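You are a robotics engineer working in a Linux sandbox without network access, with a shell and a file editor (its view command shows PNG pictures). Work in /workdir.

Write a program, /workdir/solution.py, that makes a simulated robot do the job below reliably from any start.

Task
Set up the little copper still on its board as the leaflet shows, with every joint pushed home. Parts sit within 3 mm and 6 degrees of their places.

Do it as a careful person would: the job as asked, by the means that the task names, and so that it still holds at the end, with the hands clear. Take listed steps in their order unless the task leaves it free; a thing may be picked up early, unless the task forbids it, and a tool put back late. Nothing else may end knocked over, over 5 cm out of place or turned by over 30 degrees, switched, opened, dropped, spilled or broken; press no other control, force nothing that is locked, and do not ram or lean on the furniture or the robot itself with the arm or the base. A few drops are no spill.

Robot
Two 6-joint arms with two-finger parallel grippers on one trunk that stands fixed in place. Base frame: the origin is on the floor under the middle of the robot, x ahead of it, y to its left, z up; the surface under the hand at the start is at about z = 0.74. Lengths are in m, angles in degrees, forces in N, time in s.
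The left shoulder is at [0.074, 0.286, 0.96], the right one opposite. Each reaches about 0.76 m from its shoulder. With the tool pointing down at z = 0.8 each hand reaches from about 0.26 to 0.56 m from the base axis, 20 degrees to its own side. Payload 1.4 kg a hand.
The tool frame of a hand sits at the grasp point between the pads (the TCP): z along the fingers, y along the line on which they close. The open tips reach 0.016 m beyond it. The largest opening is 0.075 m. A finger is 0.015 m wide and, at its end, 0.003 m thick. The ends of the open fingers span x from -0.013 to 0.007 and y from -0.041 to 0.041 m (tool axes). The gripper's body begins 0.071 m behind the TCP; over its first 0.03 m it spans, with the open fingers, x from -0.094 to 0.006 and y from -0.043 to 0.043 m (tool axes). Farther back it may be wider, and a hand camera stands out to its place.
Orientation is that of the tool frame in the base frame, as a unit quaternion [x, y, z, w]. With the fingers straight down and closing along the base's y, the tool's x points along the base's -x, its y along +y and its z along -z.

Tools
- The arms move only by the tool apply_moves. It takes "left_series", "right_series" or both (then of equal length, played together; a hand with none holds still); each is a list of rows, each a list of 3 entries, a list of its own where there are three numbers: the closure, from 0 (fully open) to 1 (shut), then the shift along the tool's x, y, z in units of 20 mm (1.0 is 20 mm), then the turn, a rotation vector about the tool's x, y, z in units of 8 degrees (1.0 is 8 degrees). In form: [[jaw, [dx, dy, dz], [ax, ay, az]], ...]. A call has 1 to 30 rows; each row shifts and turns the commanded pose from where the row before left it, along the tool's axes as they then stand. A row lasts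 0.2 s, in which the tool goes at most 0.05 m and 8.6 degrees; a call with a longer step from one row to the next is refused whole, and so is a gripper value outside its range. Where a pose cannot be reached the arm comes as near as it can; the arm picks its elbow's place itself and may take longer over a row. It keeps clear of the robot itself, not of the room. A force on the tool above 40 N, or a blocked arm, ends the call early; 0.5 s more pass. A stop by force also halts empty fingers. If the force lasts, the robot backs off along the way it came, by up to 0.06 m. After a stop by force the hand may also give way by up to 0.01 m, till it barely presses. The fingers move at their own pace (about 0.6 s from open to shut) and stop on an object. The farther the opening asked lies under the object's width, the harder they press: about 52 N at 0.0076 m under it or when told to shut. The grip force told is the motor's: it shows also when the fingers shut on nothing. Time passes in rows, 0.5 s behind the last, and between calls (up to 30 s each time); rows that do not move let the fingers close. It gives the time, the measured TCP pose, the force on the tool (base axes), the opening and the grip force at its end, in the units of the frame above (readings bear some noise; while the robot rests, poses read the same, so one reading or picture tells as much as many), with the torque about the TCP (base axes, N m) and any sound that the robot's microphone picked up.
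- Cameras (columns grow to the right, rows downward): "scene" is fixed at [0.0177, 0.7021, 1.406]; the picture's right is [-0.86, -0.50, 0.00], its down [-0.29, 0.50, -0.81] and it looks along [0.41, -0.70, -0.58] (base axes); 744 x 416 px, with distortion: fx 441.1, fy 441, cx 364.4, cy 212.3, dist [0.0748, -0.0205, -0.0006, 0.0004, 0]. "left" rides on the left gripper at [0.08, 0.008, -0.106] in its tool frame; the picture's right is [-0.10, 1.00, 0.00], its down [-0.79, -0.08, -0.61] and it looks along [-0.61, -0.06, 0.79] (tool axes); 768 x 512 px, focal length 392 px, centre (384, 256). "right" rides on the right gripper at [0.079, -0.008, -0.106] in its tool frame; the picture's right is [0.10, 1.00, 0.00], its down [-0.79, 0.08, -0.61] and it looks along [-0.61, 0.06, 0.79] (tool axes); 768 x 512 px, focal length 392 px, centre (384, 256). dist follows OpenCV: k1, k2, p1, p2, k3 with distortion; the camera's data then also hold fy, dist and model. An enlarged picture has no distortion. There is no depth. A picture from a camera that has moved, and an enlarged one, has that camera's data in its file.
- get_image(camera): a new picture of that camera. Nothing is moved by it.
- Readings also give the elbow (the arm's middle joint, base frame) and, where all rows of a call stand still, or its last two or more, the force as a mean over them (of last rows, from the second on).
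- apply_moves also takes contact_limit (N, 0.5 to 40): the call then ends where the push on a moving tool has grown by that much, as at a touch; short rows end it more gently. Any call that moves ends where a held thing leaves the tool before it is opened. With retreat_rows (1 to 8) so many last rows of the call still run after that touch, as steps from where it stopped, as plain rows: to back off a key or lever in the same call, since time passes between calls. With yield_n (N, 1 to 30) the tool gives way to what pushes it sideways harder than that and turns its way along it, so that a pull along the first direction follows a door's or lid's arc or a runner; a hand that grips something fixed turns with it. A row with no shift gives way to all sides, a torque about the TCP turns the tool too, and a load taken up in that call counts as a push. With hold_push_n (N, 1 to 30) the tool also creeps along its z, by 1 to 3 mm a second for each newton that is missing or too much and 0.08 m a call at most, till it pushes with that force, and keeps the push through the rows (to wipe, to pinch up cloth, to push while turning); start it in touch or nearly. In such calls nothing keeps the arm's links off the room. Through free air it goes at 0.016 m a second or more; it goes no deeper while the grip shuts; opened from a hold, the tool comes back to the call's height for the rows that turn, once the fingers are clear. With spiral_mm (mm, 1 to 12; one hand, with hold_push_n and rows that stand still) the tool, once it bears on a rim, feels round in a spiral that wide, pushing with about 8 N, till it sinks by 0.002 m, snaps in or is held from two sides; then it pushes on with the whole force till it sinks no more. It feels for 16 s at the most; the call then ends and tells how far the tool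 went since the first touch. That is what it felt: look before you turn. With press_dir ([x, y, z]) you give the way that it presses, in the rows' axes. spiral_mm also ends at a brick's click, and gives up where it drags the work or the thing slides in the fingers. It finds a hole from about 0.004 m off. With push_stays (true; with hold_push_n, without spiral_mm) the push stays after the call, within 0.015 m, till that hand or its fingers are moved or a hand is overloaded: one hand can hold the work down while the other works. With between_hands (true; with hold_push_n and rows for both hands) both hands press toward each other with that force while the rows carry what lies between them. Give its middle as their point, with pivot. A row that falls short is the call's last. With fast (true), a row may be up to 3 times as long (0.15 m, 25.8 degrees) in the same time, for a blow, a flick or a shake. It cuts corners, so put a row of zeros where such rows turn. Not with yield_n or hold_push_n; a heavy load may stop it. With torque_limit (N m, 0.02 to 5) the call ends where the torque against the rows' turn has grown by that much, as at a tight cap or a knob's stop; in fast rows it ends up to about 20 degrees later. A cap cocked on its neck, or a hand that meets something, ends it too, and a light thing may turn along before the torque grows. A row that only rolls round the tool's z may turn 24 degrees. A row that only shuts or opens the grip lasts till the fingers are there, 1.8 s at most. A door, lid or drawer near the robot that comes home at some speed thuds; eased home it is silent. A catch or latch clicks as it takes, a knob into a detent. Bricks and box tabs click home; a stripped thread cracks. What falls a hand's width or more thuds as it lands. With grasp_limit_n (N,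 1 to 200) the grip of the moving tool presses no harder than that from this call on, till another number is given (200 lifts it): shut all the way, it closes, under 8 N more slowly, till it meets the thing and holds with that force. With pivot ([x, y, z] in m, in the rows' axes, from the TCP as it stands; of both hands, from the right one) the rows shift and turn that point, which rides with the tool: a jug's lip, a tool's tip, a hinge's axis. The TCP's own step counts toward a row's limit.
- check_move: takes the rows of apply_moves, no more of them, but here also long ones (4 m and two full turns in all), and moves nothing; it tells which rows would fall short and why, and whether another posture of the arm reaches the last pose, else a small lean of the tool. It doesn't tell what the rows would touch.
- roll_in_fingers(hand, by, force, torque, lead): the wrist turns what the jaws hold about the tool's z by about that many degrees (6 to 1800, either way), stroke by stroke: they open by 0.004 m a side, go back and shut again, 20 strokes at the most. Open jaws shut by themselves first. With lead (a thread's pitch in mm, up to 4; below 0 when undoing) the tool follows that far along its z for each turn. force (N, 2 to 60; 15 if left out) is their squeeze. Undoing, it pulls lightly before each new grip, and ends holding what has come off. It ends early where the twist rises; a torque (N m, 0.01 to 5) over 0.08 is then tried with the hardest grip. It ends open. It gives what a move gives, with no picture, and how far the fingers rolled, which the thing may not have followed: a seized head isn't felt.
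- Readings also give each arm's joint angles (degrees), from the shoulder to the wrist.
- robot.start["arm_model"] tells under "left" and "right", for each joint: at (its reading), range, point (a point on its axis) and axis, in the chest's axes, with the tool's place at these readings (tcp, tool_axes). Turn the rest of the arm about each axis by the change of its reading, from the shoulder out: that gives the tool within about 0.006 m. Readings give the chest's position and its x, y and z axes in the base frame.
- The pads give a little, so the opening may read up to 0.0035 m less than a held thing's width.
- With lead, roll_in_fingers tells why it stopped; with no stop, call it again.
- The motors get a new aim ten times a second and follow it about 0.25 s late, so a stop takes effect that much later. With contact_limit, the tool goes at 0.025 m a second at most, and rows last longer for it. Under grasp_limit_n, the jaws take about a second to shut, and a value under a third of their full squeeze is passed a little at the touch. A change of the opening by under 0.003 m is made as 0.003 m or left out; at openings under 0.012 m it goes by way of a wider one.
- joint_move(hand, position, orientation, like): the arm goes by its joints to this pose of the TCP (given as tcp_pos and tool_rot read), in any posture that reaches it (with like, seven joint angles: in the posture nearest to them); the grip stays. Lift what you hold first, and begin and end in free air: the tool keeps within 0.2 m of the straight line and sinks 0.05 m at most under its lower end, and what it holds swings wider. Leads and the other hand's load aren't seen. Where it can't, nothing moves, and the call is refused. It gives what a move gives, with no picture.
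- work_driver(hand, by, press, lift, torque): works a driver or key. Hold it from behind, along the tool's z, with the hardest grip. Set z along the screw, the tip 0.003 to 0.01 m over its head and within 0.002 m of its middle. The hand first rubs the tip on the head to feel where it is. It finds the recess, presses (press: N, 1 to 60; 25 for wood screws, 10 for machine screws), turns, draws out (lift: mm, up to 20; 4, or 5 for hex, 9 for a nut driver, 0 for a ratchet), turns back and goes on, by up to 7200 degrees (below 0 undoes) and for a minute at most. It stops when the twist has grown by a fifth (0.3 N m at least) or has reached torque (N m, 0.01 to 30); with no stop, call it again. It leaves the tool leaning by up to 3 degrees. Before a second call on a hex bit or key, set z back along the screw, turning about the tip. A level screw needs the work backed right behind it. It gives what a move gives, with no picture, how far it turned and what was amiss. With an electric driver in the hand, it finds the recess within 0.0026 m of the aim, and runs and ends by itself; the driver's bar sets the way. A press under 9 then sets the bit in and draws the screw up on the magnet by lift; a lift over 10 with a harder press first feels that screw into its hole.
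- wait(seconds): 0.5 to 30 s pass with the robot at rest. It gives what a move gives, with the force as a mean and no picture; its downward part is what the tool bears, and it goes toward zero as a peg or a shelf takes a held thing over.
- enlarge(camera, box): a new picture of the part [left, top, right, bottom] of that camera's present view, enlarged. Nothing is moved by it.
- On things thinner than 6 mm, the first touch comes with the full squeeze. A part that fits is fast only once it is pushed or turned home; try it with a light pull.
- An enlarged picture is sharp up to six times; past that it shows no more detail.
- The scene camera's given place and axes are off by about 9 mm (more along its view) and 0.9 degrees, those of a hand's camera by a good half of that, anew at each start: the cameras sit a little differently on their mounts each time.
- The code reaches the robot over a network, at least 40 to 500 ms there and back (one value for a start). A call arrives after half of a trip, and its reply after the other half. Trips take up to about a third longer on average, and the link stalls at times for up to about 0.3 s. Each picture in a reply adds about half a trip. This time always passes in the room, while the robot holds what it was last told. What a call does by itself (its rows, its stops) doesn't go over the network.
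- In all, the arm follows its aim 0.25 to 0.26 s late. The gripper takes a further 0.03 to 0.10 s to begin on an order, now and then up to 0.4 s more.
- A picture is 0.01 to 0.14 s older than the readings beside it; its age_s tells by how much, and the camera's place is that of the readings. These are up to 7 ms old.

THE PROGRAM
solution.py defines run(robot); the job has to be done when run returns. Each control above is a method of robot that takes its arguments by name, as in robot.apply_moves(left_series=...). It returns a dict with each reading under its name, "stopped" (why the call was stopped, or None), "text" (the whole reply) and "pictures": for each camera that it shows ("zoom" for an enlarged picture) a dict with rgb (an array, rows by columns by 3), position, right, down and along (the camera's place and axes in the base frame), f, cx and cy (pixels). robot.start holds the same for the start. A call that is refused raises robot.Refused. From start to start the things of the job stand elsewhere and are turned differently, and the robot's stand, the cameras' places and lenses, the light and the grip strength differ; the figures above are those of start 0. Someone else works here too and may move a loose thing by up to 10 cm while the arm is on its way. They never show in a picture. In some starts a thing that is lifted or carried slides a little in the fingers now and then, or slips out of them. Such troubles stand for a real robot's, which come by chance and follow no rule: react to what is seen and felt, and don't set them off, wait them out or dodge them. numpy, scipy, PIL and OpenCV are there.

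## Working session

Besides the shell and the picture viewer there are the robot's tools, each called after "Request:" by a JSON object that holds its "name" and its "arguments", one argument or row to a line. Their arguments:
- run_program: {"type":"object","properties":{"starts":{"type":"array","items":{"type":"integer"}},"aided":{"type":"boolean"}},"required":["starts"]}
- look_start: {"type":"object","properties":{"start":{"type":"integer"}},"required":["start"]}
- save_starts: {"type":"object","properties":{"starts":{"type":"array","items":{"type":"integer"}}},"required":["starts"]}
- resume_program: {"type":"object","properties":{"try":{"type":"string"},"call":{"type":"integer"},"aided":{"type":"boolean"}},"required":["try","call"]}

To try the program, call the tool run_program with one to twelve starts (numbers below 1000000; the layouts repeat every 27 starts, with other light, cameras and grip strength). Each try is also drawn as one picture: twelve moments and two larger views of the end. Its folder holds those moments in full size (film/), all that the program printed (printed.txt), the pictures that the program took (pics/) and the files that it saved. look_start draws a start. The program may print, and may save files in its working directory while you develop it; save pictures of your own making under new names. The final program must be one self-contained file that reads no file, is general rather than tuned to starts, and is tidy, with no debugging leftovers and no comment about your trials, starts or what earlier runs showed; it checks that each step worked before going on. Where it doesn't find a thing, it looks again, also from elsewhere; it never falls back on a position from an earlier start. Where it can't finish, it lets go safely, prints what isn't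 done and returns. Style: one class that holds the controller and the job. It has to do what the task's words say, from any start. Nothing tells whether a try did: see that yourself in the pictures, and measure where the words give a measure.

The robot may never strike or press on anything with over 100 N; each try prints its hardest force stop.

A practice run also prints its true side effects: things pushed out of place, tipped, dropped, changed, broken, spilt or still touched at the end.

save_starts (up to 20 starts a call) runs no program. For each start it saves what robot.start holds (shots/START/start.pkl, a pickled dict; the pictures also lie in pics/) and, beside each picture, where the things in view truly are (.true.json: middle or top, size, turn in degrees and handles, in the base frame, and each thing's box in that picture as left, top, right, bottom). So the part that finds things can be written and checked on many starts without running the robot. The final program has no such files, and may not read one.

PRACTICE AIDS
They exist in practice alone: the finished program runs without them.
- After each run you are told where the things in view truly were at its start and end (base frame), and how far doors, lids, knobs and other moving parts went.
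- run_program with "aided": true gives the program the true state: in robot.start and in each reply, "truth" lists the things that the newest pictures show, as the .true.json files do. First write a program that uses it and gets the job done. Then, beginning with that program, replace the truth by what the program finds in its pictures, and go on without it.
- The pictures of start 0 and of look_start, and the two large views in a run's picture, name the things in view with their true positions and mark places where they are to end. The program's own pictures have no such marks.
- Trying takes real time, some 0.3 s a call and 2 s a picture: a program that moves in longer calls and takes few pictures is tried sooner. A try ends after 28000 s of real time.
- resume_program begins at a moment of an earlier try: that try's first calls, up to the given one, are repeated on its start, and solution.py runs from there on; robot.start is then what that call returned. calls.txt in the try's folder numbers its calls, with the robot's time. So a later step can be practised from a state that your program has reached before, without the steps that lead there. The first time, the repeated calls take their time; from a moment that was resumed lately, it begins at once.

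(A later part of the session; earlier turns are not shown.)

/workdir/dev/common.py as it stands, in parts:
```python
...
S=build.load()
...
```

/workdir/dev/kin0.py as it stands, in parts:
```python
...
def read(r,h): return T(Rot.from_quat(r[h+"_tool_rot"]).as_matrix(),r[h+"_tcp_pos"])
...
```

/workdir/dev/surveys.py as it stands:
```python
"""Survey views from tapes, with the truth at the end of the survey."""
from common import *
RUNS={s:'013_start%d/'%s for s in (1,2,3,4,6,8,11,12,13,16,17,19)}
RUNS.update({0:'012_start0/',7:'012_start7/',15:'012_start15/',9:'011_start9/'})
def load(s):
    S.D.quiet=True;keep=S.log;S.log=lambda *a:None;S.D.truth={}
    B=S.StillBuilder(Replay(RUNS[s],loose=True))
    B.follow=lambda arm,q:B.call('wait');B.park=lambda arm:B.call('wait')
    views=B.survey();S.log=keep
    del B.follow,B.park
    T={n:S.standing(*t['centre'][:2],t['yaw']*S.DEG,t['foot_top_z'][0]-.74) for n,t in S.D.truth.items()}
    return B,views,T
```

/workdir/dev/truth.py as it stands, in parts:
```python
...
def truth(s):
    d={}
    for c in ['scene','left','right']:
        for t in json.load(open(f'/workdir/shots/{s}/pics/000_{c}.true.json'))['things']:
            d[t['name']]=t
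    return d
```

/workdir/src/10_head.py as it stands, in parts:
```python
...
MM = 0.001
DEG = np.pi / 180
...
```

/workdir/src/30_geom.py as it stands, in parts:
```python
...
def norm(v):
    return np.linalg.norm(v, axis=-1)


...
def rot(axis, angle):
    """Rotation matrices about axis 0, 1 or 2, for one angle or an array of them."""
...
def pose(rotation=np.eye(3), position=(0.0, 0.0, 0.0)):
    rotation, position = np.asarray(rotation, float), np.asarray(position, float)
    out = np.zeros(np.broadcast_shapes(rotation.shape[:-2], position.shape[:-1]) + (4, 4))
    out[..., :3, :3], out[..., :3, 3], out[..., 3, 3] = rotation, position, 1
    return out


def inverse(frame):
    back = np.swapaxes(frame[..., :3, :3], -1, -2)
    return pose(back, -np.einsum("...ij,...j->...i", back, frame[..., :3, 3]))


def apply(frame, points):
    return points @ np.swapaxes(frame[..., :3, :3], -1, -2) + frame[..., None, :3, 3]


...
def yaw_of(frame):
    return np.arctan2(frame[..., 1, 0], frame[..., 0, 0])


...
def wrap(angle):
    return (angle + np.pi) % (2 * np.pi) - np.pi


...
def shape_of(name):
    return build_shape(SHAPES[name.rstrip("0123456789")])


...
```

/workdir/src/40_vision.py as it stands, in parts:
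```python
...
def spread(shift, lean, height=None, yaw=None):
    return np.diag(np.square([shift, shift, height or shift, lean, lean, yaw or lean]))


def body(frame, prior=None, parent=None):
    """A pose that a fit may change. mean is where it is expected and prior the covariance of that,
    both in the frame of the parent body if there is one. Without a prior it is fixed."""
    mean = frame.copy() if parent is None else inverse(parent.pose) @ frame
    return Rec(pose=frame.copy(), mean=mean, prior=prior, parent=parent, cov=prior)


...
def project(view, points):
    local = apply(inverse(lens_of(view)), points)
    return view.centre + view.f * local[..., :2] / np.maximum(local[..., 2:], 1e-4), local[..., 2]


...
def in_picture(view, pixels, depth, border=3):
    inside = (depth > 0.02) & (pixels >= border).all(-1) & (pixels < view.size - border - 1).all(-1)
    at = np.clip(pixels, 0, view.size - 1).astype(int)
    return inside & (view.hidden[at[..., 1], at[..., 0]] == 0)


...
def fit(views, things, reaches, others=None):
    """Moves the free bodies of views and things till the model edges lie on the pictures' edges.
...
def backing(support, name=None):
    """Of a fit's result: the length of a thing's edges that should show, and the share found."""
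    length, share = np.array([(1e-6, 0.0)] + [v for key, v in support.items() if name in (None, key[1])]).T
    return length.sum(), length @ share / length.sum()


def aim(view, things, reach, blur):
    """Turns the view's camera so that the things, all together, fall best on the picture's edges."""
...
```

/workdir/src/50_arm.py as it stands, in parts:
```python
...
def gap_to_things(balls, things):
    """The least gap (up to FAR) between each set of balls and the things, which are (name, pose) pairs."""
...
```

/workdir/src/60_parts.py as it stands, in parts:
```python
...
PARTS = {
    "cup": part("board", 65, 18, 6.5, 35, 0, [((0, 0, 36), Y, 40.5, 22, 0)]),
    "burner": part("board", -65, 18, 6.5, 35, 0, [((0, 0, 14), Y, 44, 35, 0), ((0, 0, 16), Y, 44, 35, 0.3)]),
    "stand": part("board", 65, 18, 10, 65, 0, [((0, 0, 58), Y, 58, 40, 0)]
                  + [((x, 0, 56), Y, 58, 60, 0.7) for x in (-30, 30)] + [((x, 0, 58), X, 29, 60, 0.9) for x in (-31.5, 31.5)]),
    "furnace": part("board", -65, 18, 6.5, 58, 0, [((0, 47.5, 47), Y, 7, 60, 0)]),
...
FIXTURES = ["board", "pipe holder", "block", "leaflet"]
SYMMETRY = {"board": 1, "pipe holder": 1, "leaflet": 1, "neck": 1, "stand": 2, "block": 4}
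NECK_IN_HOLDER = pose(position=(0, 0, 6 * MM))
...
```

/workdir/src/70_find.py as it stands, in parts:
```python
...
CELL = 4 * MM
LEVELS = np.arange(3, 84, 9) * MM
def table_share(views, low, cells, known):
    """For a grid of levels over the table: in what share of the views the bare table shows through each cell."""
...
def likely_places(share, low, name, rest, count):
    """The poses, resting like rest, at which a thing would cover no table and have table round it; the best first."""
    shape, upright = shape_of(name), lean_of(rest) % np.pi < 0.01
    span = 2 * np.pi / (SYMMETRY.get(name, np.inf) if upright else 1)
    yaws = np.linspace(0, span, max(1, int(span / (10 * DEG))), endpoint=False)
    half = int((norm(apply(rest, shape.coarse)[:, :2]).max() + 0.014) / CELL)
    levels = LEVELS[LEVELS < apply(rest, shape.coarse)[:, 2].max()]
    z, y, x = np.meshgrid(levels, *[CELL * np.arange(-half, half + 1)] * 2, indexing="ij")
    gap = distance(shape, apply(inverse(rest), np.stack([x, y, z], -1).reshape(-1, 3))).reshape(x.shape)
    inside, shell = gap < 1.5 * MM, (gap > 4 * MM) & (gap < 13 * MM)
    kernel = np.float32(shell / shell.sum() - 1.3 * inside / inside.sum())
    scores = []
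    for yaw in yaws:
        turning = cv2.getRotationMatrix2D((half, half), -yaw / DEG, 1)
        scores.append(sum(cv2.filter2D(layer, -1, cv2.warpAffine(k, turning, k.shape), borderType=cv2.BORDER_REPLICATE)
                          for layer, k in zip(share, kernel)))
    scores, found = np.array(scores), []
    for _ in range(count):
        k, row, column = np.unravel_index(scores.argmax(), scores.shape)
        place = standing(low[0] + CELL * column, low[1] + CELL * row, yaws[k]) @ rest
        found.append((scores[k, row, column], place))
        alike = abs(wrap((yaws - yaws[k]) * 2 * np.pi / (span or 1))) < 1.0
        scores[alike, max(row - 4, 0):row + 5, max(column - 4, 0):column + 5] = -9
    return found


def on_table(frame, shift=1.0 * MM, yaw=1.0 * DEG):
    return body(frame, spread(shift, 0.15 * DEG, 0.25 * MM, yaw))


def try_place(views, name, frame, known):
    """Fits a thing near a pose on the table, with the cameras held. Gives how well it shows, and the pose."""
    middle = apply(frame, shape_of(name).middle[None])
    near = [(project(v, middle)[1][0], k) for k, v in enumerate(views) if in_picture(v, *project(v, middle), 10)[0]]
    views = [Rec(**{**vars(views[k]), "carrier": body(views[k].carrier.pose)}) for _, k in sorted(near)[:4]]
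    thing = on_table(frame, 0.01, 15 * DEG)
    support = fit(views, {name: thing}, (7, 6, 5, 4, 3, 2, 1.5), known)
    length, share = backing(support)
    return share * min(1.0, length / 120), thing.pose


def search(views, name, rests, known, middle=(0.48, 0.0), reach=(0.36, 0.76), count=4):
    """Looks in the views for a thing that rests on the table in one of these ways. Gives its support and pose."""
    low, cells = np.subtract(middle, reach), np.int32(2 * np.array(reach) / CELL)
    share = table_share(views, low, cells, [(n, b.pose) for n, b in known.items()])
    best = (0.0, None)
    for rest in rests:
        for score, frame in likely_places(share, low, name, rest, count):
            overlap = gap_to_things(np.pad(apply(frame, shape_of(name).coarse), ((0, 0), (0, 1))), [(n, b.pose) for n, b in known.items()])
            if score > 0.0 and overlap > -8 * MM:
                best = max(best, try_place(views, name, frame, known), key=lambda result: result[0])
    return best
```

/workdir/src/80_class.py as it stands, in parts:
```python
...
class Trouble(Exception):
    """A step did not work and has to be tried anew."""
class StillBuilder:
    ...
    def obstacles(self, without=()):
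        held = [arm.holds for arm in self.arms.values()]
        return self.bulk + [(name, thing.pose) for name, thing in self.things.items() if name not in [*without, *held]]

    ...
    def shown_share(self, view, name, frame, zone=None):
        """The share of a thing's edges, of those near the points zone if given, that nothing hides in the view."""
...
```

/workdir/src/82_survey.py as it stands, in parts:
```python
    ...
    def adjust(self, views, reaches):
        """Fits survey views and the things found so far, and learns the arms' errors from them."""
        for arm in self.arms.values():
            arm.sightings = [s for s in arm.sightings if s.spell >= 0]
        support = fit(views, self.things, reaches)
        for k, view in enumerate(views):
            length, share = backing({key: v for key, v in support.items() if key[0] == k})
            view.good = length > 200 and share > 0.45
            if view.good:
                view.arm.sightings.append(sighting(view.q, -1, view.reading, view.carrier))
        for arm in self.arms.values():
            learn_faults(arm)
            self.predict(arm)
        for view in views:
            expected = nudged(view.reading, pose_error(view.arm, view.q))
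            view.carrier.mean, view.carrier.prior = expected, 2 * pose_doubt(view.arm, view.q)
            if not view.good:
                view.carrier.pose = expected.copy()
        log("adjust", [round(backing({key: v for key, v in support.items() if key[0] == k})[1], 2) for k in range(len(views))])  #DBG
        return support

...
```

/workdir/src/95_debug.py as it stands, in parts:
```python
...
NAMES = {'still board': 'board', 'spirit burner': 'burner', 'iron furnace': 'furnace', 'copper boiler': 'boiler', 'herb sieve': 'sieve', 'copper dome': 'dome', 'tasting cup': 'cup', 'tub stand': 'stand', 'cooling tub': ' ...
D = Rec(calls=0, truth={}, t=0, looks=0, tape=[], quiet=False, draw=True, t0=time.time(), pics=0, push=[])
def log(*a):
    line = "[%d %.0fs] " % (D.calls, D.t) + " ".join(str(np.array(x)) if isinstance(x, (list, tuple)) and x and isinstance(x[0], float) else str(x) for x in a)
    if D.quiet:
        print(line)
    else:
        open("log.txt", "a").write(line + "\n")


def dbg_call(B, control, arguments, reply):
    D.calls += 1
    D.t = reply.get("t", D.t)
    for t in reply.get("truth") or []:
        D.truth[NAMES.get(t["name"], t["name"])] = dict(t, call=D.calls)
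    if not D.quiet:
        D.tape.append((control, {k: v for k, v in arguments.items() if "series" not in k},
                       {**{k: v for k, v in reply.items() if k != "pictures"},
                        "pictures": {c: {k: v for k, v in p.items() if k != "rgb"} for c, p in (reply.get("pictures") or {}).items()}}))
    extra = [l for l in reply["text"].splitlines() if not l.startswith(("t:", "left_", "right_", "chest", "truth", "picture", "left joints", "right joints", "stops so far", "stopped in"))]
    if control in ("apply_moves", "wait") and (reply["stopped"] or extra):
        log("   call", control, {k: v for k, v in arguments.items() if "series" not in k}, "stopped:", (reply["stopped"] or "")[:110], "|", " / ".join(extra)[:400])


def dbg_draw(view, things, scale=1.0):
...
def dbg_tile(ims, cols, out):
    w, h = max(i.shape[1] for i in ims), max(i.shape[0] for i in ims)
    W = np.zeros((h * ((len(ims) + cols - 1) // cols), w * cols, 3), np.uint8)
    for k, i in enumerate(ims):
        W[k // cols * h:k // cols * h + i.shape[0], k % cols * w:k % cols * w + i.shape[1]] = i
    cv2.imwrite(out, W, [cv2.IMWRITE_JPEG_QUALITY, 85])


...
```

View /tmp/a.png

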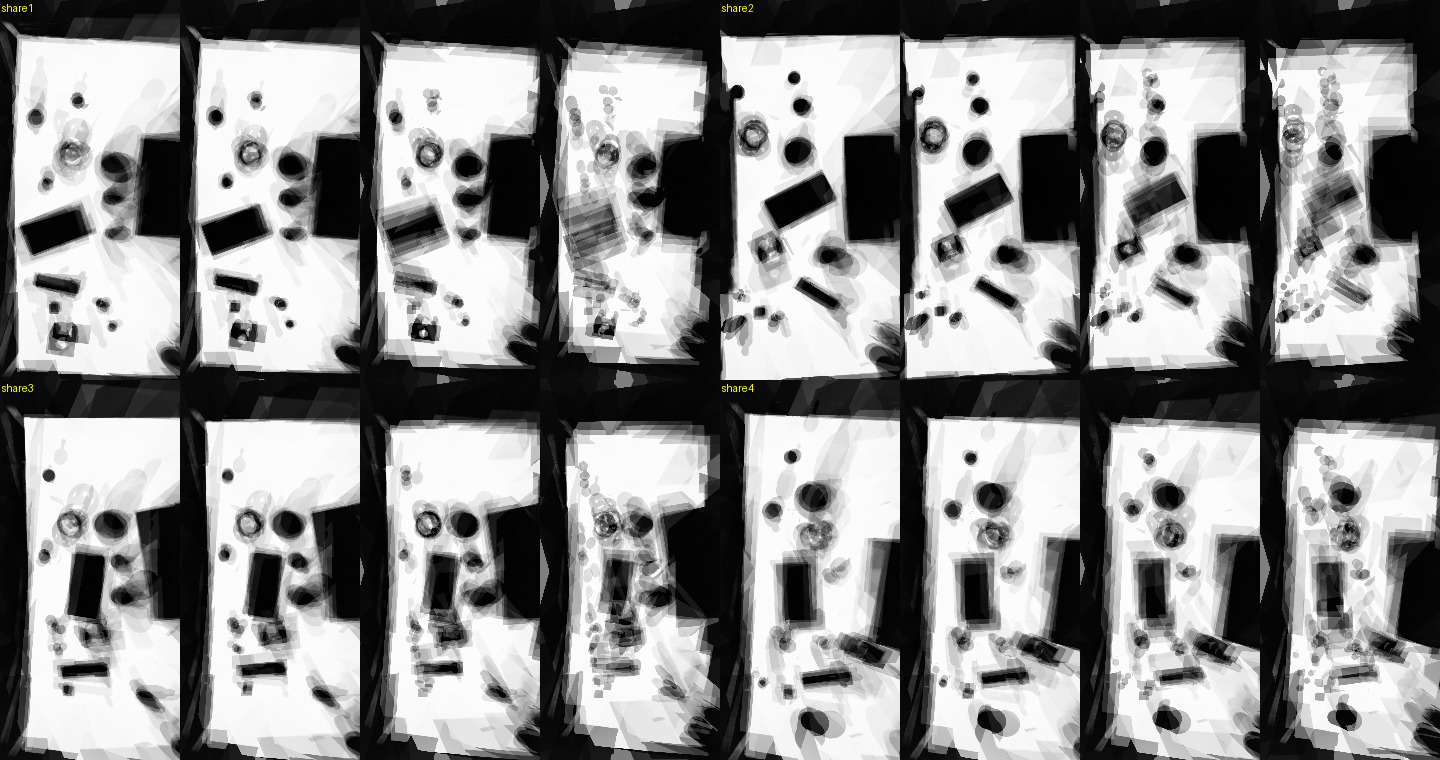

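```bash
cd /workdir; python3 - <<'E'
s=open('src/70_find.py').read()
i=s.index('def on_table(')
s=s[:i]+'''def on_table(frame, shift=1.0 * MM, yaw=1.0 * DEG):
    return body(frame, spread(shift, 0.15 * DEG, 0.25 * MM, yaw))


def points_of(name, frame):
    """A thing's surface as balls without radius."""
    return np.pad(apply(frame, shape_of(name).coarse), ((0, 0), (0, 1)))


def overlaps(name, frame, things, depth=6 * MM):
    """Whether a thing at a pose would lie in one of the things, which are (name, pose) pairs."""
    return gap_to_things(points_of(name, frame), things) < -depth or any(
        gap_to_things(points_of(*other), [(name, frame)]) < -depth for other in things)


def best_views(views, name, frame, count):
    """Copies of the views that show most of a thing, each with a carrier of its own that is held."""
    points, sizes = apply(frame, shape_of(name).coarse[::3]), []
    for view in views:
        pixels, depth = project(view, points)
        sizes.append(in_picture(view, pixels, depth).mean() ** 2 / max(depth.mean(), 0.2))
    return [Rec(**{**vars(views[k]), "carrier": body(views[k].carrier.pose)}) for k in np.argsort(sizes)[::-1][:count] if sizes[k]]


def try_place(views, name, frame, known):
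    """Fits a thing near a pose on the table, with the cameras held. Gives how well it shows, and the pose."""
    views, thing = best_views(views, name, frame, 4), on_table(frame, 0.01, 15 * DEG)
    if not views:
        return 0.0, frame
    length, share = backing(fit(views, {name: thing}, (7, 6, 5, 4, 3, 2, 1.5), known))
    return share * min(1.0, length / 120), thing.pose


def search(views, wanted, known, middle=(0.5, 0.0), reach=(0.38, 0.76), count=4):
    """Looks in the views for things, given as (name, resting pose). Gives the finds (support, name, pose), the best first."""
    low, cells = np.subtract(middle, reach), np.int32(2 * np.array(reach) / CELL)
    others = [(name, thing.pose) for name, thing in known.items()]
    share, finds = table_share(views, low, cells, others), []
    for name, rest in wanted:
        for score, frame in likely_places(share, low, name, rest, count):
            if score > 0.0 and not overlaps(name, frame, others, 10 * MM):
                support, frame = try_place(views, name, frame, known)
                finds.append((support, name, frame, score))
    return sorted(finds, key=lambda find: -find[0])
'''
open('src/70_find.py','w').write(s)
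s=open('src/82_survey.py').read()
s+='''
    def find_board(self, views):
        """Finds the board while the cameras' poses are still in doubt, and corrects them by it."""
        low, best = np.array([0.12, -0.6]), Rec(support=0.0)
        for _, frame in likely_places(table_share(views, low, (160, 300), []), low, "board", np.eye(4), 4):
            trial = Rec(views=[Rec(**{**vars(view), "carrier": body(view.carrier.pose, view.carrier.prior)}) for view in views],
                        board=on_table(frame, 0.02, 8 * DEG))
            showing = [view for view in trial.views if self.shown_share(view, "board", frame) > 0.4]
            for view in showing:
                aim(view, {"board": trial.board}, 50, 4)
            if showing:
                trial.support = backing(fit(showing, {"board": trial.board}, (12, 10, 8, 6, 4, 3, 2, 1.5)))[1]
                log("board", len(showing), trial.support, trial.board.pose[:2, 3], yaw_of(trial.board.pose) / DEG)  #DBG
                best = max(best, trial, key=lambda t: t.support)
        if best.support < 0.4:
            raise Trouble("the board is not to be seen")
        self.things["board"] = best.board
        for view, fitted in zip(views, best.views):
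            view.carrier.pose = fitted.carrier.pose
        self.adjust(views, (3, 2, 1.5))
'''
open('src/82_survey.py','w').write(s)
E
cat > dev/t.py <<'E'
from surveys import *
for s in map(int,sys.argv[1:]):
    B,views,T=load(s);t=time.time();print('== start',s,T['board'][:2,3],S.yaw_of(T['board'])/S.DEG)
    B.find_board(views);t1=time.time()
    A=T['board']@S.inverse(B.things['board'].pose)
    names=[n for n in list(S.PARTS)+['pipe holder','block','leaflet','bottle'] if n!='neck']
    f=S.search(views,[(n,np.eye(4)) for n in names],B.things)
    print('%.1f %.1f'%(t1-t,time.time()-t1))
    for n in names:
        ts=[M for m,M in T.items() if n in m]
        print('  %-12s'%n,' '.join('%.2f/%.2f:%-4.0f'%(k,sc,min([S.norm((A@fr)[:2,3]-M[:2,3]) for M in ts]+[9])*1000) for k,m,fr,sc in f if m==n))
E
cd dev; python3 t.py 1 3 4
```

```text
== start 1 [ 0.34 -0.17] -160.0
[50 87s] board 7 0.43734695962557407 [ 0.34 -0.17] 19.238520515257804
[50 87s] board 8 0.8662984821847355 [ 0.34 -0.17] -160.48559782375784
[50 87s] board 7 0.4463313407879073 [ 0.34 -0.17] 19.709118363528198
[50 87s] board 8 0.44493636383416474 [ 0.34 -0.17] 19.445372535887888
[50 87s] adjust [0.11 0.83 0.78 0.88 0.23 0.28 0.   0.   0.   0.   0.   0.84 0.89 0.87 0.86 0.9  0.   0.   0.15 0.   0.   0.25]
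5.0 5.9
  cup          0.48/0.42:4    0.29/0.32:271  0.17/0.39:529  0.11/0.36:178 
  burner       0.73/0.78:2    0.18/0.59:358  0.16/0.72:499  0.16/0.52:531 
  stand        0.51/0.46:5    0.18/0.27:5    0.17/0.27:5    0.09/0.24:720 
  furnace      0.62/0.27:3    0.20/0.12:174  0.06/0.06:555  0.05/0.06:514 
  tub          0.39/0.20:5    0.14/0.10:134  0.13/0.08:171  0.09/0.13:665 
  boiler       0.31/0.22:5    0.14/0.16:160  0.13/0.09:701  0.12/0.07:295 
  worm         0.39/0.43:4    0.16/0.30:557  0.14/0.28:433  0.10/0.28:262 
  sieve        0.32/0.40:5    0.30/0.27:354  0.15/0.21:829  0.13/0.32:846 
  dome         0.41/0.48:5    0.20/0.22:561  0.15/0.22:661  0.09/0.32:698 
  thermometer  0.47/0.57:5    0.32/0.43:91   0.21/0.36:211  0.09/0.38:232 
  pipe holder  0.63/0.51:2    0.63/0.40:2    0.41/0.48:2    0.25/0.39:27  
  block        0.57/0.75:3    0.57/0.76:3    0.56/0.85:3    0.21/0.78:498 
  leaflet      0.35/0.23:712  0.28/0.23:706  0.28/0.23:721  0.27/0.23:709 
  bottle       0.12/0.37:578  0.06/0.31:446  0.05/0.35:1003 0.05/0.28:442 
== start 3 [ 0.46 -0.07] -95.0
[100 97s] board 8 0.42969617687520506 [ 0.46 -0.08] 84.01694081251004
[100 97s] board 9 0.7992539307684461 [ 0.45 -0.08] -96.5162667558422
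[100 97s] board 8 0.4241810766116669 [ 0.46 -0.08] 84.1422755285987
[100 97s] board 8 0.7974824184922654 [ 0.45 -0.08] -96.26905610009958
[100 97s] adjust [0.59 0.75 0.89 0.8  0.82 0.79 0.   0.   0.   0.   0.   0.72 0.   0.86 0.89 0.85 0.78 0.   0.13 0.   0.   0.37]
5.1 5.9
  cup          0.52/0.40:2    0.30/0.40:286  0.23/0.33:609  0.10/0.35:244 
  burner       0.68/0.75:1    0.30/0.72:323  0.29/0.50:652  0.15/0.69:534 
  stand        0.54/0.42:3    0.15/0.24:441  0.15/0.24:437  0.07/0.27:448 
  furnace      0.58/0.29:0    0.17/0.15:149  0.05/0.06:588  0.04/0.06:559 
  tub          0.46/0.22:1    0.14/0.10:284  0.14/0.11:302  0.11/0.12:594 
  boiler       0.60/0.28:1    0.14/0.17:147  0.11/0.07:388  0.11/0.07:174 
  worm         0.60/0.43:6    0.13/0.25:505  0.10/0.26:413  0.09/0.30:193 
  sieve        0.48/0.41:4    0.25/0.26:320  0.15/0.33:856  0.11/0.21:786 
  dome         0.68/0.41:1    0.18/0.22:510  0.11/0.31:427  0.10/0.23:477 
  thermometer  0.37/0.58:3    0.23/0.41:356  0.19/0.38:76   0.18/0.38:162 
  pipe holder  0.47/0.51:6    0.41/0.42:4    0.34/0.45:18   0.32/0.49:6   
  block        0.50/0.76:4    0.48/0.86:4    0.46/0.75:4    0.23/0.76:530 
  leaflet      0.44/0.21:730  0.41/0.21:713  0.41/0.21:712  0.37/0.21:727 
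  bottle       0.17/0.41:519  0.10/0.26:178  0.05/0.28:496  0.04/0.28:402 
== start 4 [ 0.42 -0.1 ] 95.0
[150 91s] board 8 0.8741743964055966 [ 0.41 -0.1 ] 93.1058443135013
[150 91s] board 8 0.8757755443324081 [ 0.41 -0.1 ] 93.0679183726718
[150 91s] board 8 0.423187106421798 [ 0.41 -0.1 ] -87.4841210127043
[150 91s] board 8 0.42753685907332356 [ 0.41 -0.1 ] -87.64001373615753
[150 91s] adjust [0.77 0.56 0.7  0.87 0.87 0.87 0.   0.   0.   0.   0.   0.86 0.03 0.87 0.87 0.92 0.12 0.   0.12 0.   0.   0.09]
5.3 5.9
  cup          0.40/0.37:1    0.27/0.36:160  0.11/0.31:218  0.09/0.28:142 
  burner       0.55/0.68:0    0.28/0.62:485  0.22/0.52:335  0.13/0.69:491 
  stand        0.67/0.36:1    0.28/0.27:16   0.13/0.27:318  0.11/0.25:317 
  furnace      0.60/0.23:1    0.15/0.14:159  0.06/0.06:533  0.06/0.07:598 
  tub          0.48/0.22:3    0.14/0.11:867  0.12/0.12:385  0.07/0.09:308 
  boiler       0.35/0.24:2    0.17/0.16:159  0.14/0.12:878  0.12/0.06:604 
  worm         0.59/0.49:0    0.14/0.27:519  0.12/0.27:245  0.08/0.26:180 
  sieve        0.40/0.36:2    0.24/0.33:487  0.15/0.34:932  0.14/0.21:880 
  dome         0.58/0.44:3    0.14/0.22:603  0.09/0.29:682  0.09/0.23:678 
  thermometer  0.36/0.58:5    0.26/0.33:342  0.25/0.36:270  0.12/0.35:108 
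  pipe holder  0.50/0.52:5    0.43/0.44:5    0.27/0.45:19   0.27/0.49:6   
  block        0.44/0.80:5    0.43/0.73:4    0.42/0.72:4    0.20/0.66:491 
  leaflet      0.31/0.09:581  0.31/0.08:576  0.30/0.08:582  0.30/0.07:585 
  bottle       0.18/0.42:377  0.09/0.35:356  0.05/0.35:966  0.03/0.32:568 
```

```bash
cd /workdir; python3 - <<'E'
s=open('src/82_survey.py').read()
s+='''
    def accept(self, finds, least):
        """Takes over, the best first, the finds that show well enough and lie where nothing else does."""
        for support, name, frame, _ in finds:
            if support > least and name not in self.things and not overlaps(name, frame, self.obstacles()):
                self.things[name] = on_table(frame, 5 * MM, 4 * DEG)

    def find_things(self, views):
        """Finds all the things in the survey's views; each round corrects the cameras' poses for the next."""
        self.find_board(views)
        self.bulk = []
        for least, names in ((0.33, FIXTURES), (0.36, FIXTURES), (0.36, FIXTURES + BOTTLES), (0.36, FIXTURES + BOTTLES)):
            wanted = [(name, np.eye(4)) for name in [*PARTS, *names] if name not in [*self.things, "neck"]]
            finds = search(views, wanted, self.things)
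            log("finds", " ".join("%s %.2f/%.2f" % (f[1][:5], f[0], f[3]) for f in finds[:16]))  #DBG
            self.accept(finds, least)
            if "pipe holder" in self.things and "neck" not in self.things:
                places = self.things["pipe holder"].pose @ pose(rot(2, (0, np.pi))) @ NECK_IN_HOLDER
                _, frame = max((try_place(views, "neck", place, {}) for place in places), key=lambda find: find[0])
                self.things["neck"] = on_table(frame, 5 * MM, 4 * DEG)
                self.things["pipe holder"] = on_table(frame @ inverse(NECK_IN_HOLDER), 5 * MM, 4 * DEG)
            for view in views:
                if not view.good:
                    aim(view, self.things, 12, 2)
            support = self.adjust(views, (6, 4, 3, 2, 1.5))
            log("shares", " ".join("%s %.0f/%.2f" % (n[:5], *backing(support, n)) for n in self.things))  #DBG
            self.things = {name: thing for name, thing in self.things.items() if backing(support, name)[1] > 0.35}
        return support
'''
open('src/82_survey.py','w').write(s)
s=open('src/60_parts.py').read()
s=s.replace('SYMMETRY =','BOTTLES = ["bottle1", "bottle2"]\nSYMMETRY =')
open('src/60_parts.py','w').write(s)
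E
cat > dev/t.py <<'E'
from surveys import *
for s in map(int,sys.argv[1:]):
    B,views,T=load(s);t=time.time();print('== start',s)
    B.find_things(views);print('%.1f s'%(time.time()-t))
    A=T['board']@S.inverse(B.things['board'].pose)
    print('  ERR',' '.join('%s %.1f'%(n[:5],S.norm((A@b.pose)[:2,3]-T[n][:2,3])*1000)+('/%.0f'%(S.wrap(S.yaw_of(A@b.pose)-S.yaw_of(T[n]))/S.DEG) if n in S.SYMMETRY else '') for n,b in B.things.items() if n in T),'MISSING',[n for n in [*S.PARTS,*S.FIXTURES,*S.BOTTLES] if n not in B.things])
    print('  bottles',[B.things[n].pose[:2,3] for n in S.BOTTLES if n in B.things],[M[:2,3] for n,M in T.items() if 'bottle' in n], 'leaflet',B.things['leaflet'].pose[:2,3] if 'leaflet' in B.things else None)
    S.dbg_tile([S.dbg_draw(v,B.things,0.5) for v in views],5,'/tmp/survey%d.jpg'%s)
E
cd dev; python3 t.py 1 4 | grep -v board.8
```

```text
== start 1
[50 87s] board 7 0.43734695962557407 [ 0.34 -0.17] 19.238520515257804
[50 87s] board 7 0.4463313407879073 [ 0.34 -0.17] 19.709118363528198
[50 87s] adjust [0.11 0.83 0.78 0.88 0.23 0.28 0.   0.   0.   0.   0.   0.84 0.89 0.87 0.86 0.9  0.   0.   0.15 0.   0.   0.25]
[50 87s] finds burne 0.73/0.78 pipe  0.63/0.51 pipe  0.63/0.40 furna 0.62/0.27 block 0.57/0.75 block 0.57/0.76 block 0.56/0.85 stand 0.51/0.46 cup 0.48/0.42 therm 0.47/0.57 dome 0.41/0.48 pipe  0.41/0.48 tub 0.39/0.20 worm 0.39/0.43 leafl 0.35/0.23 sieve 0.32/0.40
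[50 87s] adjust [0.78 0.84 0.76 0.82 0.79 0.79 0.   0.79 0.   0.   0.97 0.77 0.82 0.84 0.8  0.83 0.79 0.69 0.71 0.76 0.77 0.8 ]
[50 87s] shares board 14490/0.87 burne 2128/0.83 pipe  3101/0.93 furna 6777/0.76 block 1111/0.87 stand 2420/0.93 cup 2550/0.70 therm 776/0.68 dome 3034/0.84 tub 5219/0.75 worm 2494/0.69 leafl 2029/0.43 neck 2495/0.66
[50 87s] finds boile 0.76/0.26 sieve 0.66/0.45 sieve 0.23/0.12 sieve 0.17/0.11 sieve 0.14/0.11 boile 0.12/0.08 boile 0.11/0.07 boile 0.11/0.06
[50 87s] adjust [0.75 0.82 0.77 0.81 0.79 0.79 0.83 0.7  0.78 0.   0.89 0.76 0.82 0.84 0.79 0.83 0.78 0.65 0.71 0.77 0.77 0.81]
[50 87s] shares board 14478/0.87 burne 2125/0.83 pipe  3098/0.93 furna 6756/0.76 block 1111/0.87 stand 2421/0.93 cup 2550/0.70 therm 776/0.68 dome 3038/0.84 tub 5245/0.74 worm 2495/0.69 leafl 2317/0.49 neck 2494/0.66 boile 6833/0.76 sieve 1654/0.72
[50 87s] finds bottl 0.09/0.18 bottl 0.09/0.18 bottl 0.08/0.19 bottl 0.08/0.19
[50 87s] adjust [0.75 0.83 0.76 0.81 0.79 0.79 0.81 0.71 0.79 0.   0.89 0.76 0.82 0.84 0.79 0.83 0.78 0.65 0.7  0.76 0.77 0.8 ]
[50 87s] shares board 14473/0.87 burne 2132/0.83 pipe  3098/0.93 furna 6753/0.76 block 1111/0.88 stand 2421/0.93 cup 2547/0.70 therm 776/0.68 dome 3038/0.84 tub 5222/0.74 worm 2499/0.68 leafl 2318/0.49 neck 2494/0.66 boile 6828/0.75 sieve 1660/0.73
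[50 87s] finds bottl 0.09/0.18 bottl 0.09/0.18 bottl 0.09/0.19 bottl 0.09/0.19
[50 87s] adjust [0.75 0.83 0.76 0.81 0.79 0.79 0.81 0.72 0.75 0.   0.88 0.76 0.82 0.83 0.79 0.83 0.78 0.63 0.71 0.76 0.76 0.8 ]
[50 87s] shares board 14480/0.87 burne 2129/0.83 pipe  3098/0.93 furna 6751/0.76 block 1111/0.87 stand 2421/0.93 cup 2550/0.70 therm 776/0.68 dome 3038/0.84 tub 5239/0.74 worm 2494/0.68 leafl 2310/0.49 neck 2495/0.66 boile 6834/0.75 sieve 1659/0.73
22.4 s
  ERR board 0.0/0 burne 2.0 pipe  1.8/-0 furna 3.1 block 2.8/90 stand 3.7/180 cup 2.3 therm 3.5 dome 4.6 tub 1.9 worm 1.9 leafl 706.9/93 neck 1.0/-0 boile 3.5 sieve 5.4 MISSING ['bottle1', 'bottle2']
  bottles [] [array([ 0.8 , -0.57]), array([ 0.78, -0.66])] leaflet [ 0.52 -0.66]
== start 4
[100 91s] adjust [0.77 0.56 0.7  0.87 0.87 0.87 0.   0.   0.   0.   0.   0.86 0.03 0.87 0.87 0.92 0.12 0.   0.12 0.   0.   0.09]
[100 91s] finds stand 0.67/0.36 furna 0.60/0.23 worm 0.59/0.49 dome 0.58/0.44 burne 0.55/0.68 pipe  0.50/0.52 tub 0.48/0.22 block 0.44/0.80 block 0.43/0.73 pipe  0.43/0.44 block 0.42/0.72 cup 0.40/0.37 sieve 0.40/0.36 therm 0.36/0.58 boile 0.35/0.24 leafl 0.31/0.09
[100 91s] adjust [0.75 0.75 0.78 0.81 0.77 0.82 0.   0.83 0.76 0.8  0.78 0.82 0.83 0.83 0.82 0.87 0.84 0.89 0.81 0.81 0.73 0.77]
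[100 91s] shares board 14720/0.86 stand 5558/0.90 furna 7137/0.79 worm 2033/0.73 dome 3133/0.79 burne 1986/0.77 pipe  3529/0.89 tub 2703/0.78 block 1263/0.90 cup 2708/0.66 sieve 2112/0.75 therm 895/0.67 boile 6528/0.77 neck 2758/0.63
[100 91s] finds leafl 0.36/0.11 leafl 0.35/0.11 leafl 0.34/0.11 leafl 0.34/0.10
[100 91s] adjust [0.75 0.76 0.78 0.81 0.77 0.82 0.   0.83 0.8  0.81 0.78 0.82 0.83 0.83 0.82 0.87 0.84 0.88 0.81 0.81 0.73 0.77]
[100 91s] shares board 14713/0.86 stand 5559/0.90 furna 7127/0.79 worm 2032/0.73 dome 3116/0.80 burne 1986/0.77 pipe  3530/0.89 tub 2707/0.78 block 1259/0.90 cup 2711/0.66 sieve 2109/0.76 therm 895/0.68 boile 6561/0.77 neck 2759/0.63
[100 91s] finds leafl 0.36/0.11 leafl 0.35/0.11 leafl 0.35/0.10 leafl 0.34/0.11 bottl 0.30/0.19 bottl 0.30/0.19 bottl 0.11/0.18 bottl 0.11/0.18 bottl 0.05/0.18 bottl 0.05/0.18 bottl 0.03/0.19 bottl 0.03/0.19
[100 91s] adjust [0.75 0.75 0.78 0.82 0.77 0.77 0.   0.83 0.8  0.81 0.77 0.8  0.82 0.83 0.82 0.87 0.84 0.74 0.79 0.81 0.74 0.77]
[100 91s] shares board 14711/0.86 stand 5559/0.90 furna 7117/0.79 worm 2033/0.74 dome 3110/0.80 burne 1997/0.76 pipe  3530/0.89 tub 2705/0.78 block 1259/0.90 cup 2711/0.66 sieve 2109/0.76 therm 899/0.65 boile 6562/0.77 neck 2760/0.63 leafl 1548/0.51
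[100 91s] finds bottl 0.56/0.23 bottl 0.56/0.23 bottl 0.29/0.20 bottl 0.29/0.20 bottl 0.06/0.18 bottl 0.06/0.18 bottl 0.05/0.18 bottl 0.05/0.18
[100 91s] adjust [0.75 0.75 0.78 0.82 0.77 0.75 0.   0.83 0.8  0.81 0.78 0.81 0.83 0.83 0.82 0.87 0.83 0.75 0.8  0.81 0.74 0.77]
[100 91s] shares board 14710/0.86 stand 5561/0.90 furna 7120/0.79 worm 2031/0.73 dome 3112/0.80 burne 1998/0.75 pipe  3530/0.88 tub 2704/0.78 block 1258/0.90 cup 2709/0.66 sieve 2110/0.76 therm 897/0.66 boile 6568/0.77 neck 2759/0.63 leafl 1144/0.65 bottl 1291/0.68 bottl 1291/0.68
25.4 s
  ERR board 0.0/0 stand 1.6/180 furna 0.8 worm 0.5 dome 1.1 burne 0.7 pipe  1.1/0 tub 1.3 block 1.7/90 cup 0.8 sieve 2.1 therm 1.8 boile 1.5 neck 1.1/-0 leafl 580.7/92 MISSING []
  bottles [array([ 0.8 , -0.68]), array([ 0.8 , -0.68])] [array([ 0.84, -0.57]), array([ 0.83, -0.66])] leaflet [ 0.66 -0.67]
```

```bash
cd /workdir; python3 - <<'E'
s=open('src/70_find.py').read()
s=s.replace('''    yaws = np.linspace(0, span, max(1, int(span / (10 * DEG))), endpoint=False)
''','''    yaws = np.linspace(0, span, max(1, int(span / (10 * DEG))), endpoint=False)
    if name == "leaflet":
        yaws = np.arange(-115, -64, 5) * DEG
''')
s=s.replace('''    levels = LEVELS[LEVELS < apply(rest, shape.coarse)[:, 2].max()]
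''','''    top = apply(rest, shape.coarse)[:, 2].max()
    levels = LEVELS[LEVELS < (top if top < 0.15 else 0.025)]
''')
s=s.replace('''    return gap_to_things(points_of(name, frame), things) < -depth or any(
        gap_to_things(points_of(*other), [(name, frame)]) < -depth for other in things)
''','''    own = points_of(name, frame)
    return any(min(gap_to_things(own, [other]), gap_to_things(points_of(*other), [(name, frame)])) < -depth
               or norm(own.mean(0) - points_of(*other).mean(0)) < 2 * depth for other in things)
''')
open('src/70_find.py','w').write(s)
s=open('src/82_survey.py').read()
s=s.replace('''            log("adjust"''','''            0 and log("adjust"''').replace('''        log("adjust"''','''        0 and log("adjust"''').replace('''                log("board"''','''                0 and log("board"''')
open('src/82_survey.py','w').write(s)
s=open('src/95_debug.py').read()
s=s.replace('''        D.truth[NAMES.get(t["name"], t["name"])] = dict(t, call=D.calls)''','''        if t["centre"][1] > -0.8 or t["name"] != "leaflet":
            D.truth[NAMES.get(t["name"], t["name"])] = dict(t, call=D.calls)''')
open('src/95_debug.py','w').write(s)
E
cd dev; (python3 t.py 1 4 3 6 | grep -v shares | cut -c1-330 > /tmp/o1 &  python3 t.py 8 11 12 16 | grep -v shares | cut -c1-330 > /tmp/o2; wait); cat /tmp/o1 /tmp/o2 | grep -v "finds .*stand"
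```

```text
== start 1
[50 87s] finds boile 0.77/0.26 sieve 0.67/0.45 leafl 0.21/0.25 sieve 0.20/0.12 leafl 0.20/0.26 leafl 0.19/0.25 sieve 0.16/0.11 sieve 0.14/0.12 boile 0.12/0.08 leafl 0.12/0.25 boile 0.11/0.07
[50 87s] finds bottl 0.42/0.38 bottl 0.42/0.38 leafl 0.21/0.25 leafl 0.19/0.26 leafl 0.19/0.26 leafl 0.19/0.25 bottl 0.09/0.30 bottl 0.09/0.30 bottl 0.08/0.30 bottl 0.08/0.30
[50 87s] finds leafl 0.21/0.26 leafl 0.20/0.27 leafl 0.20/0.26 leafl 0.20/0.25 bottl 0.17/0.20 bottl 0.10/0.30 bottl 0.09/0.30
24.0 s
  ERR board 0.0/0 burne 2.0 pipe  1.8/-0 furna 3.2 block 2.9/90 stand 3.7/180 cup 2.3 therm 3.6 dome 4.6 tub 1.9 worm 2.0 neck 1.0/-0 boile 3.5 sieve 5.4 MISSING ['leaflet', 'bottle2']
  bottles [array([ 0.77, -0.68])] [array([ 0.8 , -0.57]), array([ 0.78, -0.66])] leaflet None
== start 4
[100 91s] finds leafl 0.06/0.23 leafl 0.06/0.23 leafl 0.06/0.24 leafl 0.06/0.23
[100 91s] finds bottl 0.53/0.25 bottl 0.53/0.25 bottl 0.30/0.36 bottl 0.30/0.36 bottl 0.21/0.28 bottl 0.21/0.28 bottl 0.11/0.27 bottl 0.11/0.27 leafl 0.07/0.23 leafl 0.06/0.22 leafl 0.06/0.24 leafl 0.06/0.23
[100 91s] finds bottl 0.41/0.30 bottl 0.40/0.40 bottl 0.22/0.28 bottl 0.11/0.27 leafl 0.06/0.22 leafl 0.06/0.24 leafl 0.05/0.23 leafl 0.05/0.23
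23.6 s
  ERR board 0.0/0 stand 1.6/180 furna 0.8 worm 0.5 dome 1.1 burne 0.7 pipe  1.1/0 tub 1.3 block 1.7/90 cup 0.8 sieve 2.2 therm 1.9 boile 1.5 neck 1.1/-0 MISSING ['leaflet']
  bottles [array([ 0.82, -0.59]), array([ 0.8 , -0.68])] [array([ 0.84, -0.57]), array([ 0.83, -0.66])] leaflet None
== start 3
[150 97s] finds leafl 0.08/0.26 leafl 0.08/0.26 leafl 0.07/0.26 leafl 0.07/0.26
[150 97s] finds bottl 0.47/0.37 bottl 0.47/0.37 bottl 0.17/0.30 bottl 0.17/0.30 bottl 0.17/0.29 bottl 0.17/0.29 leafl 0.08/0.26 leafl 0.07/0.26 leafl 0.07/0.26 leafl 0.07/0.26
[150 97s] finds bottl 0.23/0.30 bottl 0.19/0.21 bottl 0.17/0.29 leafl 0.09/0.26 leafl 0.07/0.26 leafl 0.07/0.26 leafl 0.07/0.26
24.0 s
  ERR board 0.0/0 dome 1.1 burne 0.6 worm 3.0 boile 1.2 furna 0.5 stand 1.3/-0 cup 1.4 block 2.5/-180 sieve 2.1 pipe  2.2/-0 tub 1.6 therm 2.1 neck 1.7/-0 MISSING ['leaflet', 'bottle2']
  bottles [array([ 0.82, -0.67])] [array([ 0.84, -0.57]), array([ 0.83, -0.66])] leaflet None
== start 6
[200 88s] finds worm 0.67/0.50 block 0.61/0.71 block 0.61/0.62 block 0.61/0.73 block 0.55/0.80 therm 0.52/0.47 cup 0.27/0.37 cup 0.27/0.38 therm 0.19/0.39 therm 0.19/0.31 worm 0.16/0.19 therm 0.14/0.34 leafl 0.13/0.32 leafl 0.12/0.30 cup 0.11/0.31 leafl 0.11/0.31
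[200 88s] finds cup 0.55/0.38 bottl 0.32/0.26 bottl 0.32/0.26 bottl 0.21/0.39 bottl 0.21/0.39 bottl 0.14/0.28 bottl 0.14/0.28 leafl 0.13/0.32 leafl 0.12/0.30 leafl 0.11/0.31 leafl 0.11/0.33 cup 0.08/0.17 cup 0.08/0.16 cup 0.07/0.17
[200 88s] finds bottl 0.24/0.26 bottl 0.24/0.26 bottl 0.22/0.39 bottl 0.22/0.39 bottl 0.14/0.28 bottl 0.14/0.28 leafl 0.13/0.32 leafl 0.11/0.30 leafl 0.11/0.31 leafl 0.11/0.33
24.6 s
  ERR board 0.0/0 stand 0.8/-179 pipe  2.0/-0 boile 1.0 furna 0.3 tub 1.0 dome 1.8 burne 1.2 sieve 1.4 neck 1.8/-0 worm 2.0 block 2.1/-180 therm 2.9 cup 2.5 MISSING ['leaflet', 'bottle1', 'bottle2']
  bottles [] [array([ 0.84, -0.37]), array([ 0.83, -0.46])] leaflet None
== start 8
[50 87s] finds worm 0.57/0.32 worm 0.14/0.15 worm 0.14/0.17 leafl 0.07/0.29 leafl 0.05/0.29 worm 0.04/0.14 leafl 0.03/0.29 leafl 0.03/0.29
[50 87s] finds bottl 0.44/0.25 bottl 0.44/0.25 bottl 0.40/0.40 bottl 0.40/0.40 bottl 0.18/0.31 bottl 0.18/0.31 leafl 0.07/0.29 bottl 0.05/0.31 bottl 0.05/0.31 leafl 0.04/0.29 leafl 0.03/0.29 leafl 0.03/0.29
[50 87s] finds bottl 0.22/0.23 leafl 0.10/0.29 bottl 0.08/0.31 leafl 0.07/0.29 bottl 0.04/0.31 leafl 0.04/0.29 leafl 0.03/0.29
25.0 s
  ERR board 0.0/0 pipe  2.4/-0 therm 1.6 stand 1.5/0 furna 1.3 block 2.4/90 boile 3.1 burne 2.3 sieve 2.9 dome 1.8 tub 3.0 cup 2.7 neck 2.4/-0 worm 2.3 MISSING ['leaflet', 'bottle2']
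  bottles [array([ 0.73, -0.62])] [array([ 0.74, -0.52]), array([ 0.73, -0.61])] leaflet None
== start 11
[100 91s] finds dome 0.71/0.45 leafl 0.19/0.31 leafl 0.19/0.31 leafl 0.18/0.31 dome 0.17/0.13 dome 0.15/0.17 dome 0.12/0.14 leafl 0.08/0.31
[100 91s] finds bottl 0.65/0.36 bottl 0.65/0.36 leafl 0.20/0.31 leafl 0.19/0.31 leafl 0.18/0.31 bottl 0.09/0.31 bottl 0.09/0.31 bottl 0.07/0.28 bottl 0.07/0.28 leafl 0.06/0.30
[100 91s] finds bottl 0.51/0.24 leafl 0.20/0.31 leafl 0.19/0.31 leafl 0.18/0.31 bottl 0.09/0.29 leafl 0.08/0.31 bottl 0.07/0.31
25.2 s
  ERR board 0.0/0 stand 1.3/-179 burne 1.3 therm 2.4 boile 2.4 furna 3.0 worm 3.3 block 3.0/90 tub 2.6 pipe  3.0/0 sieve 2.5 cup 3.6 neck 3.0/-0 dome 1.5 MISSING ['leaflet']
  bottles [array([ 0.78, -0.71]), array([ 0.79, -0.62])] [array([ 0.8 , -0.62])] leaflet None
== start 12
[150 93s] finds burne 0.52/0.60 leafl 0.15/0.24 burne 0.14/0.27 burne 0.14/0.29 leafl 0.14/0.24 leafl 0.13/0.24 burne 0.12/0.30 leafl 0.08/0.24
[150 93s] finds bottl 0.25/0.40 bottl 0.25/0.40 bottl 0.23/0.29 bottl 0.23/0.29 leafl 0.16/0.25 leafl 0.15/0.24 leafl 0.14/0.24 bottl 0.08/0.30 bottl 0.08/0.30 leafl 0.04/0.24
[150 93s] finds bottl 0.23/0.29 bottl 0.23/0.29 bottl 0.23/0.40 bottl 0.23/0.40 leafl 0.16/0.25 leafl 0.15/0.24 leafl 0.14/0.24 bottl 0.08/0.30 bottl 0.08/0.30 leafl 0.04/0.24
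25.6 s
  ERR board 0.0/0 therm 0.7 stand 1.5/0 tub 1.0 boile 2.2 worm 1.0 furna 1.5 block 1.8/90 pipe  1.6/0 dome 2.1 sieve 1.6 cup 1.7 neck 1.1/0 burne 2.4 MISSING ['leaflet', 'bottle1', 'bottle2']
  bottles [] [array([ 0.84, -0.47]), array([ 0.83, -0.56])] leaflet None
== start 16
[200 87s] finds therm 0.59/0.59 therm 0.22/0.31 therm 0.17/0.29 therm 0.16/0.27 leafl 0.06/0.19 leafl 0.05/0.19 leafl 0.05/0.19 leafl 0.05/0.19
[200 87s] finds bottl 0.25/0.27 bottl 0.25/0.27 bottl 0.25/0.26 bottl 0.25/0.26 bottl 0.25/0.33 bottl 0.25/0.33 bottl 0.10/0.27 bottl 0.10/0.27 leafl 0.06/0.19 leafl 0.05/0.19 leafl 0.05/0.19 leafl 0.04/0.19
[200 87s] finds bottl 0.26/0.33 bottl 0.26/0.33 bottl 0.25/0.27 bottl 0.25/0.27 bottl 0.25/0.26 bottl 0.25/0.26 bottl 0.10/0.27 bottl 0.10/0.27 leafl 0.06/0.19 leafl 0.05/0.19 leafl 0.05/0.19 leafl 0.04/0.19
25.7 s
  ERR board 0.0/0 dome 1.7 worm 1.5 stand 1.3/180 burne 1.7 cup 1.9 furna 3.8 boile 3.5 pipe  2.0/1 tub 2.7 sieve 4.2 block 2.9/90 neck 3.2/0 therm 1.5 MISSING ['leaflet', 'bottle1', 'bottle2']
  bottles [] [] leaflet None
```

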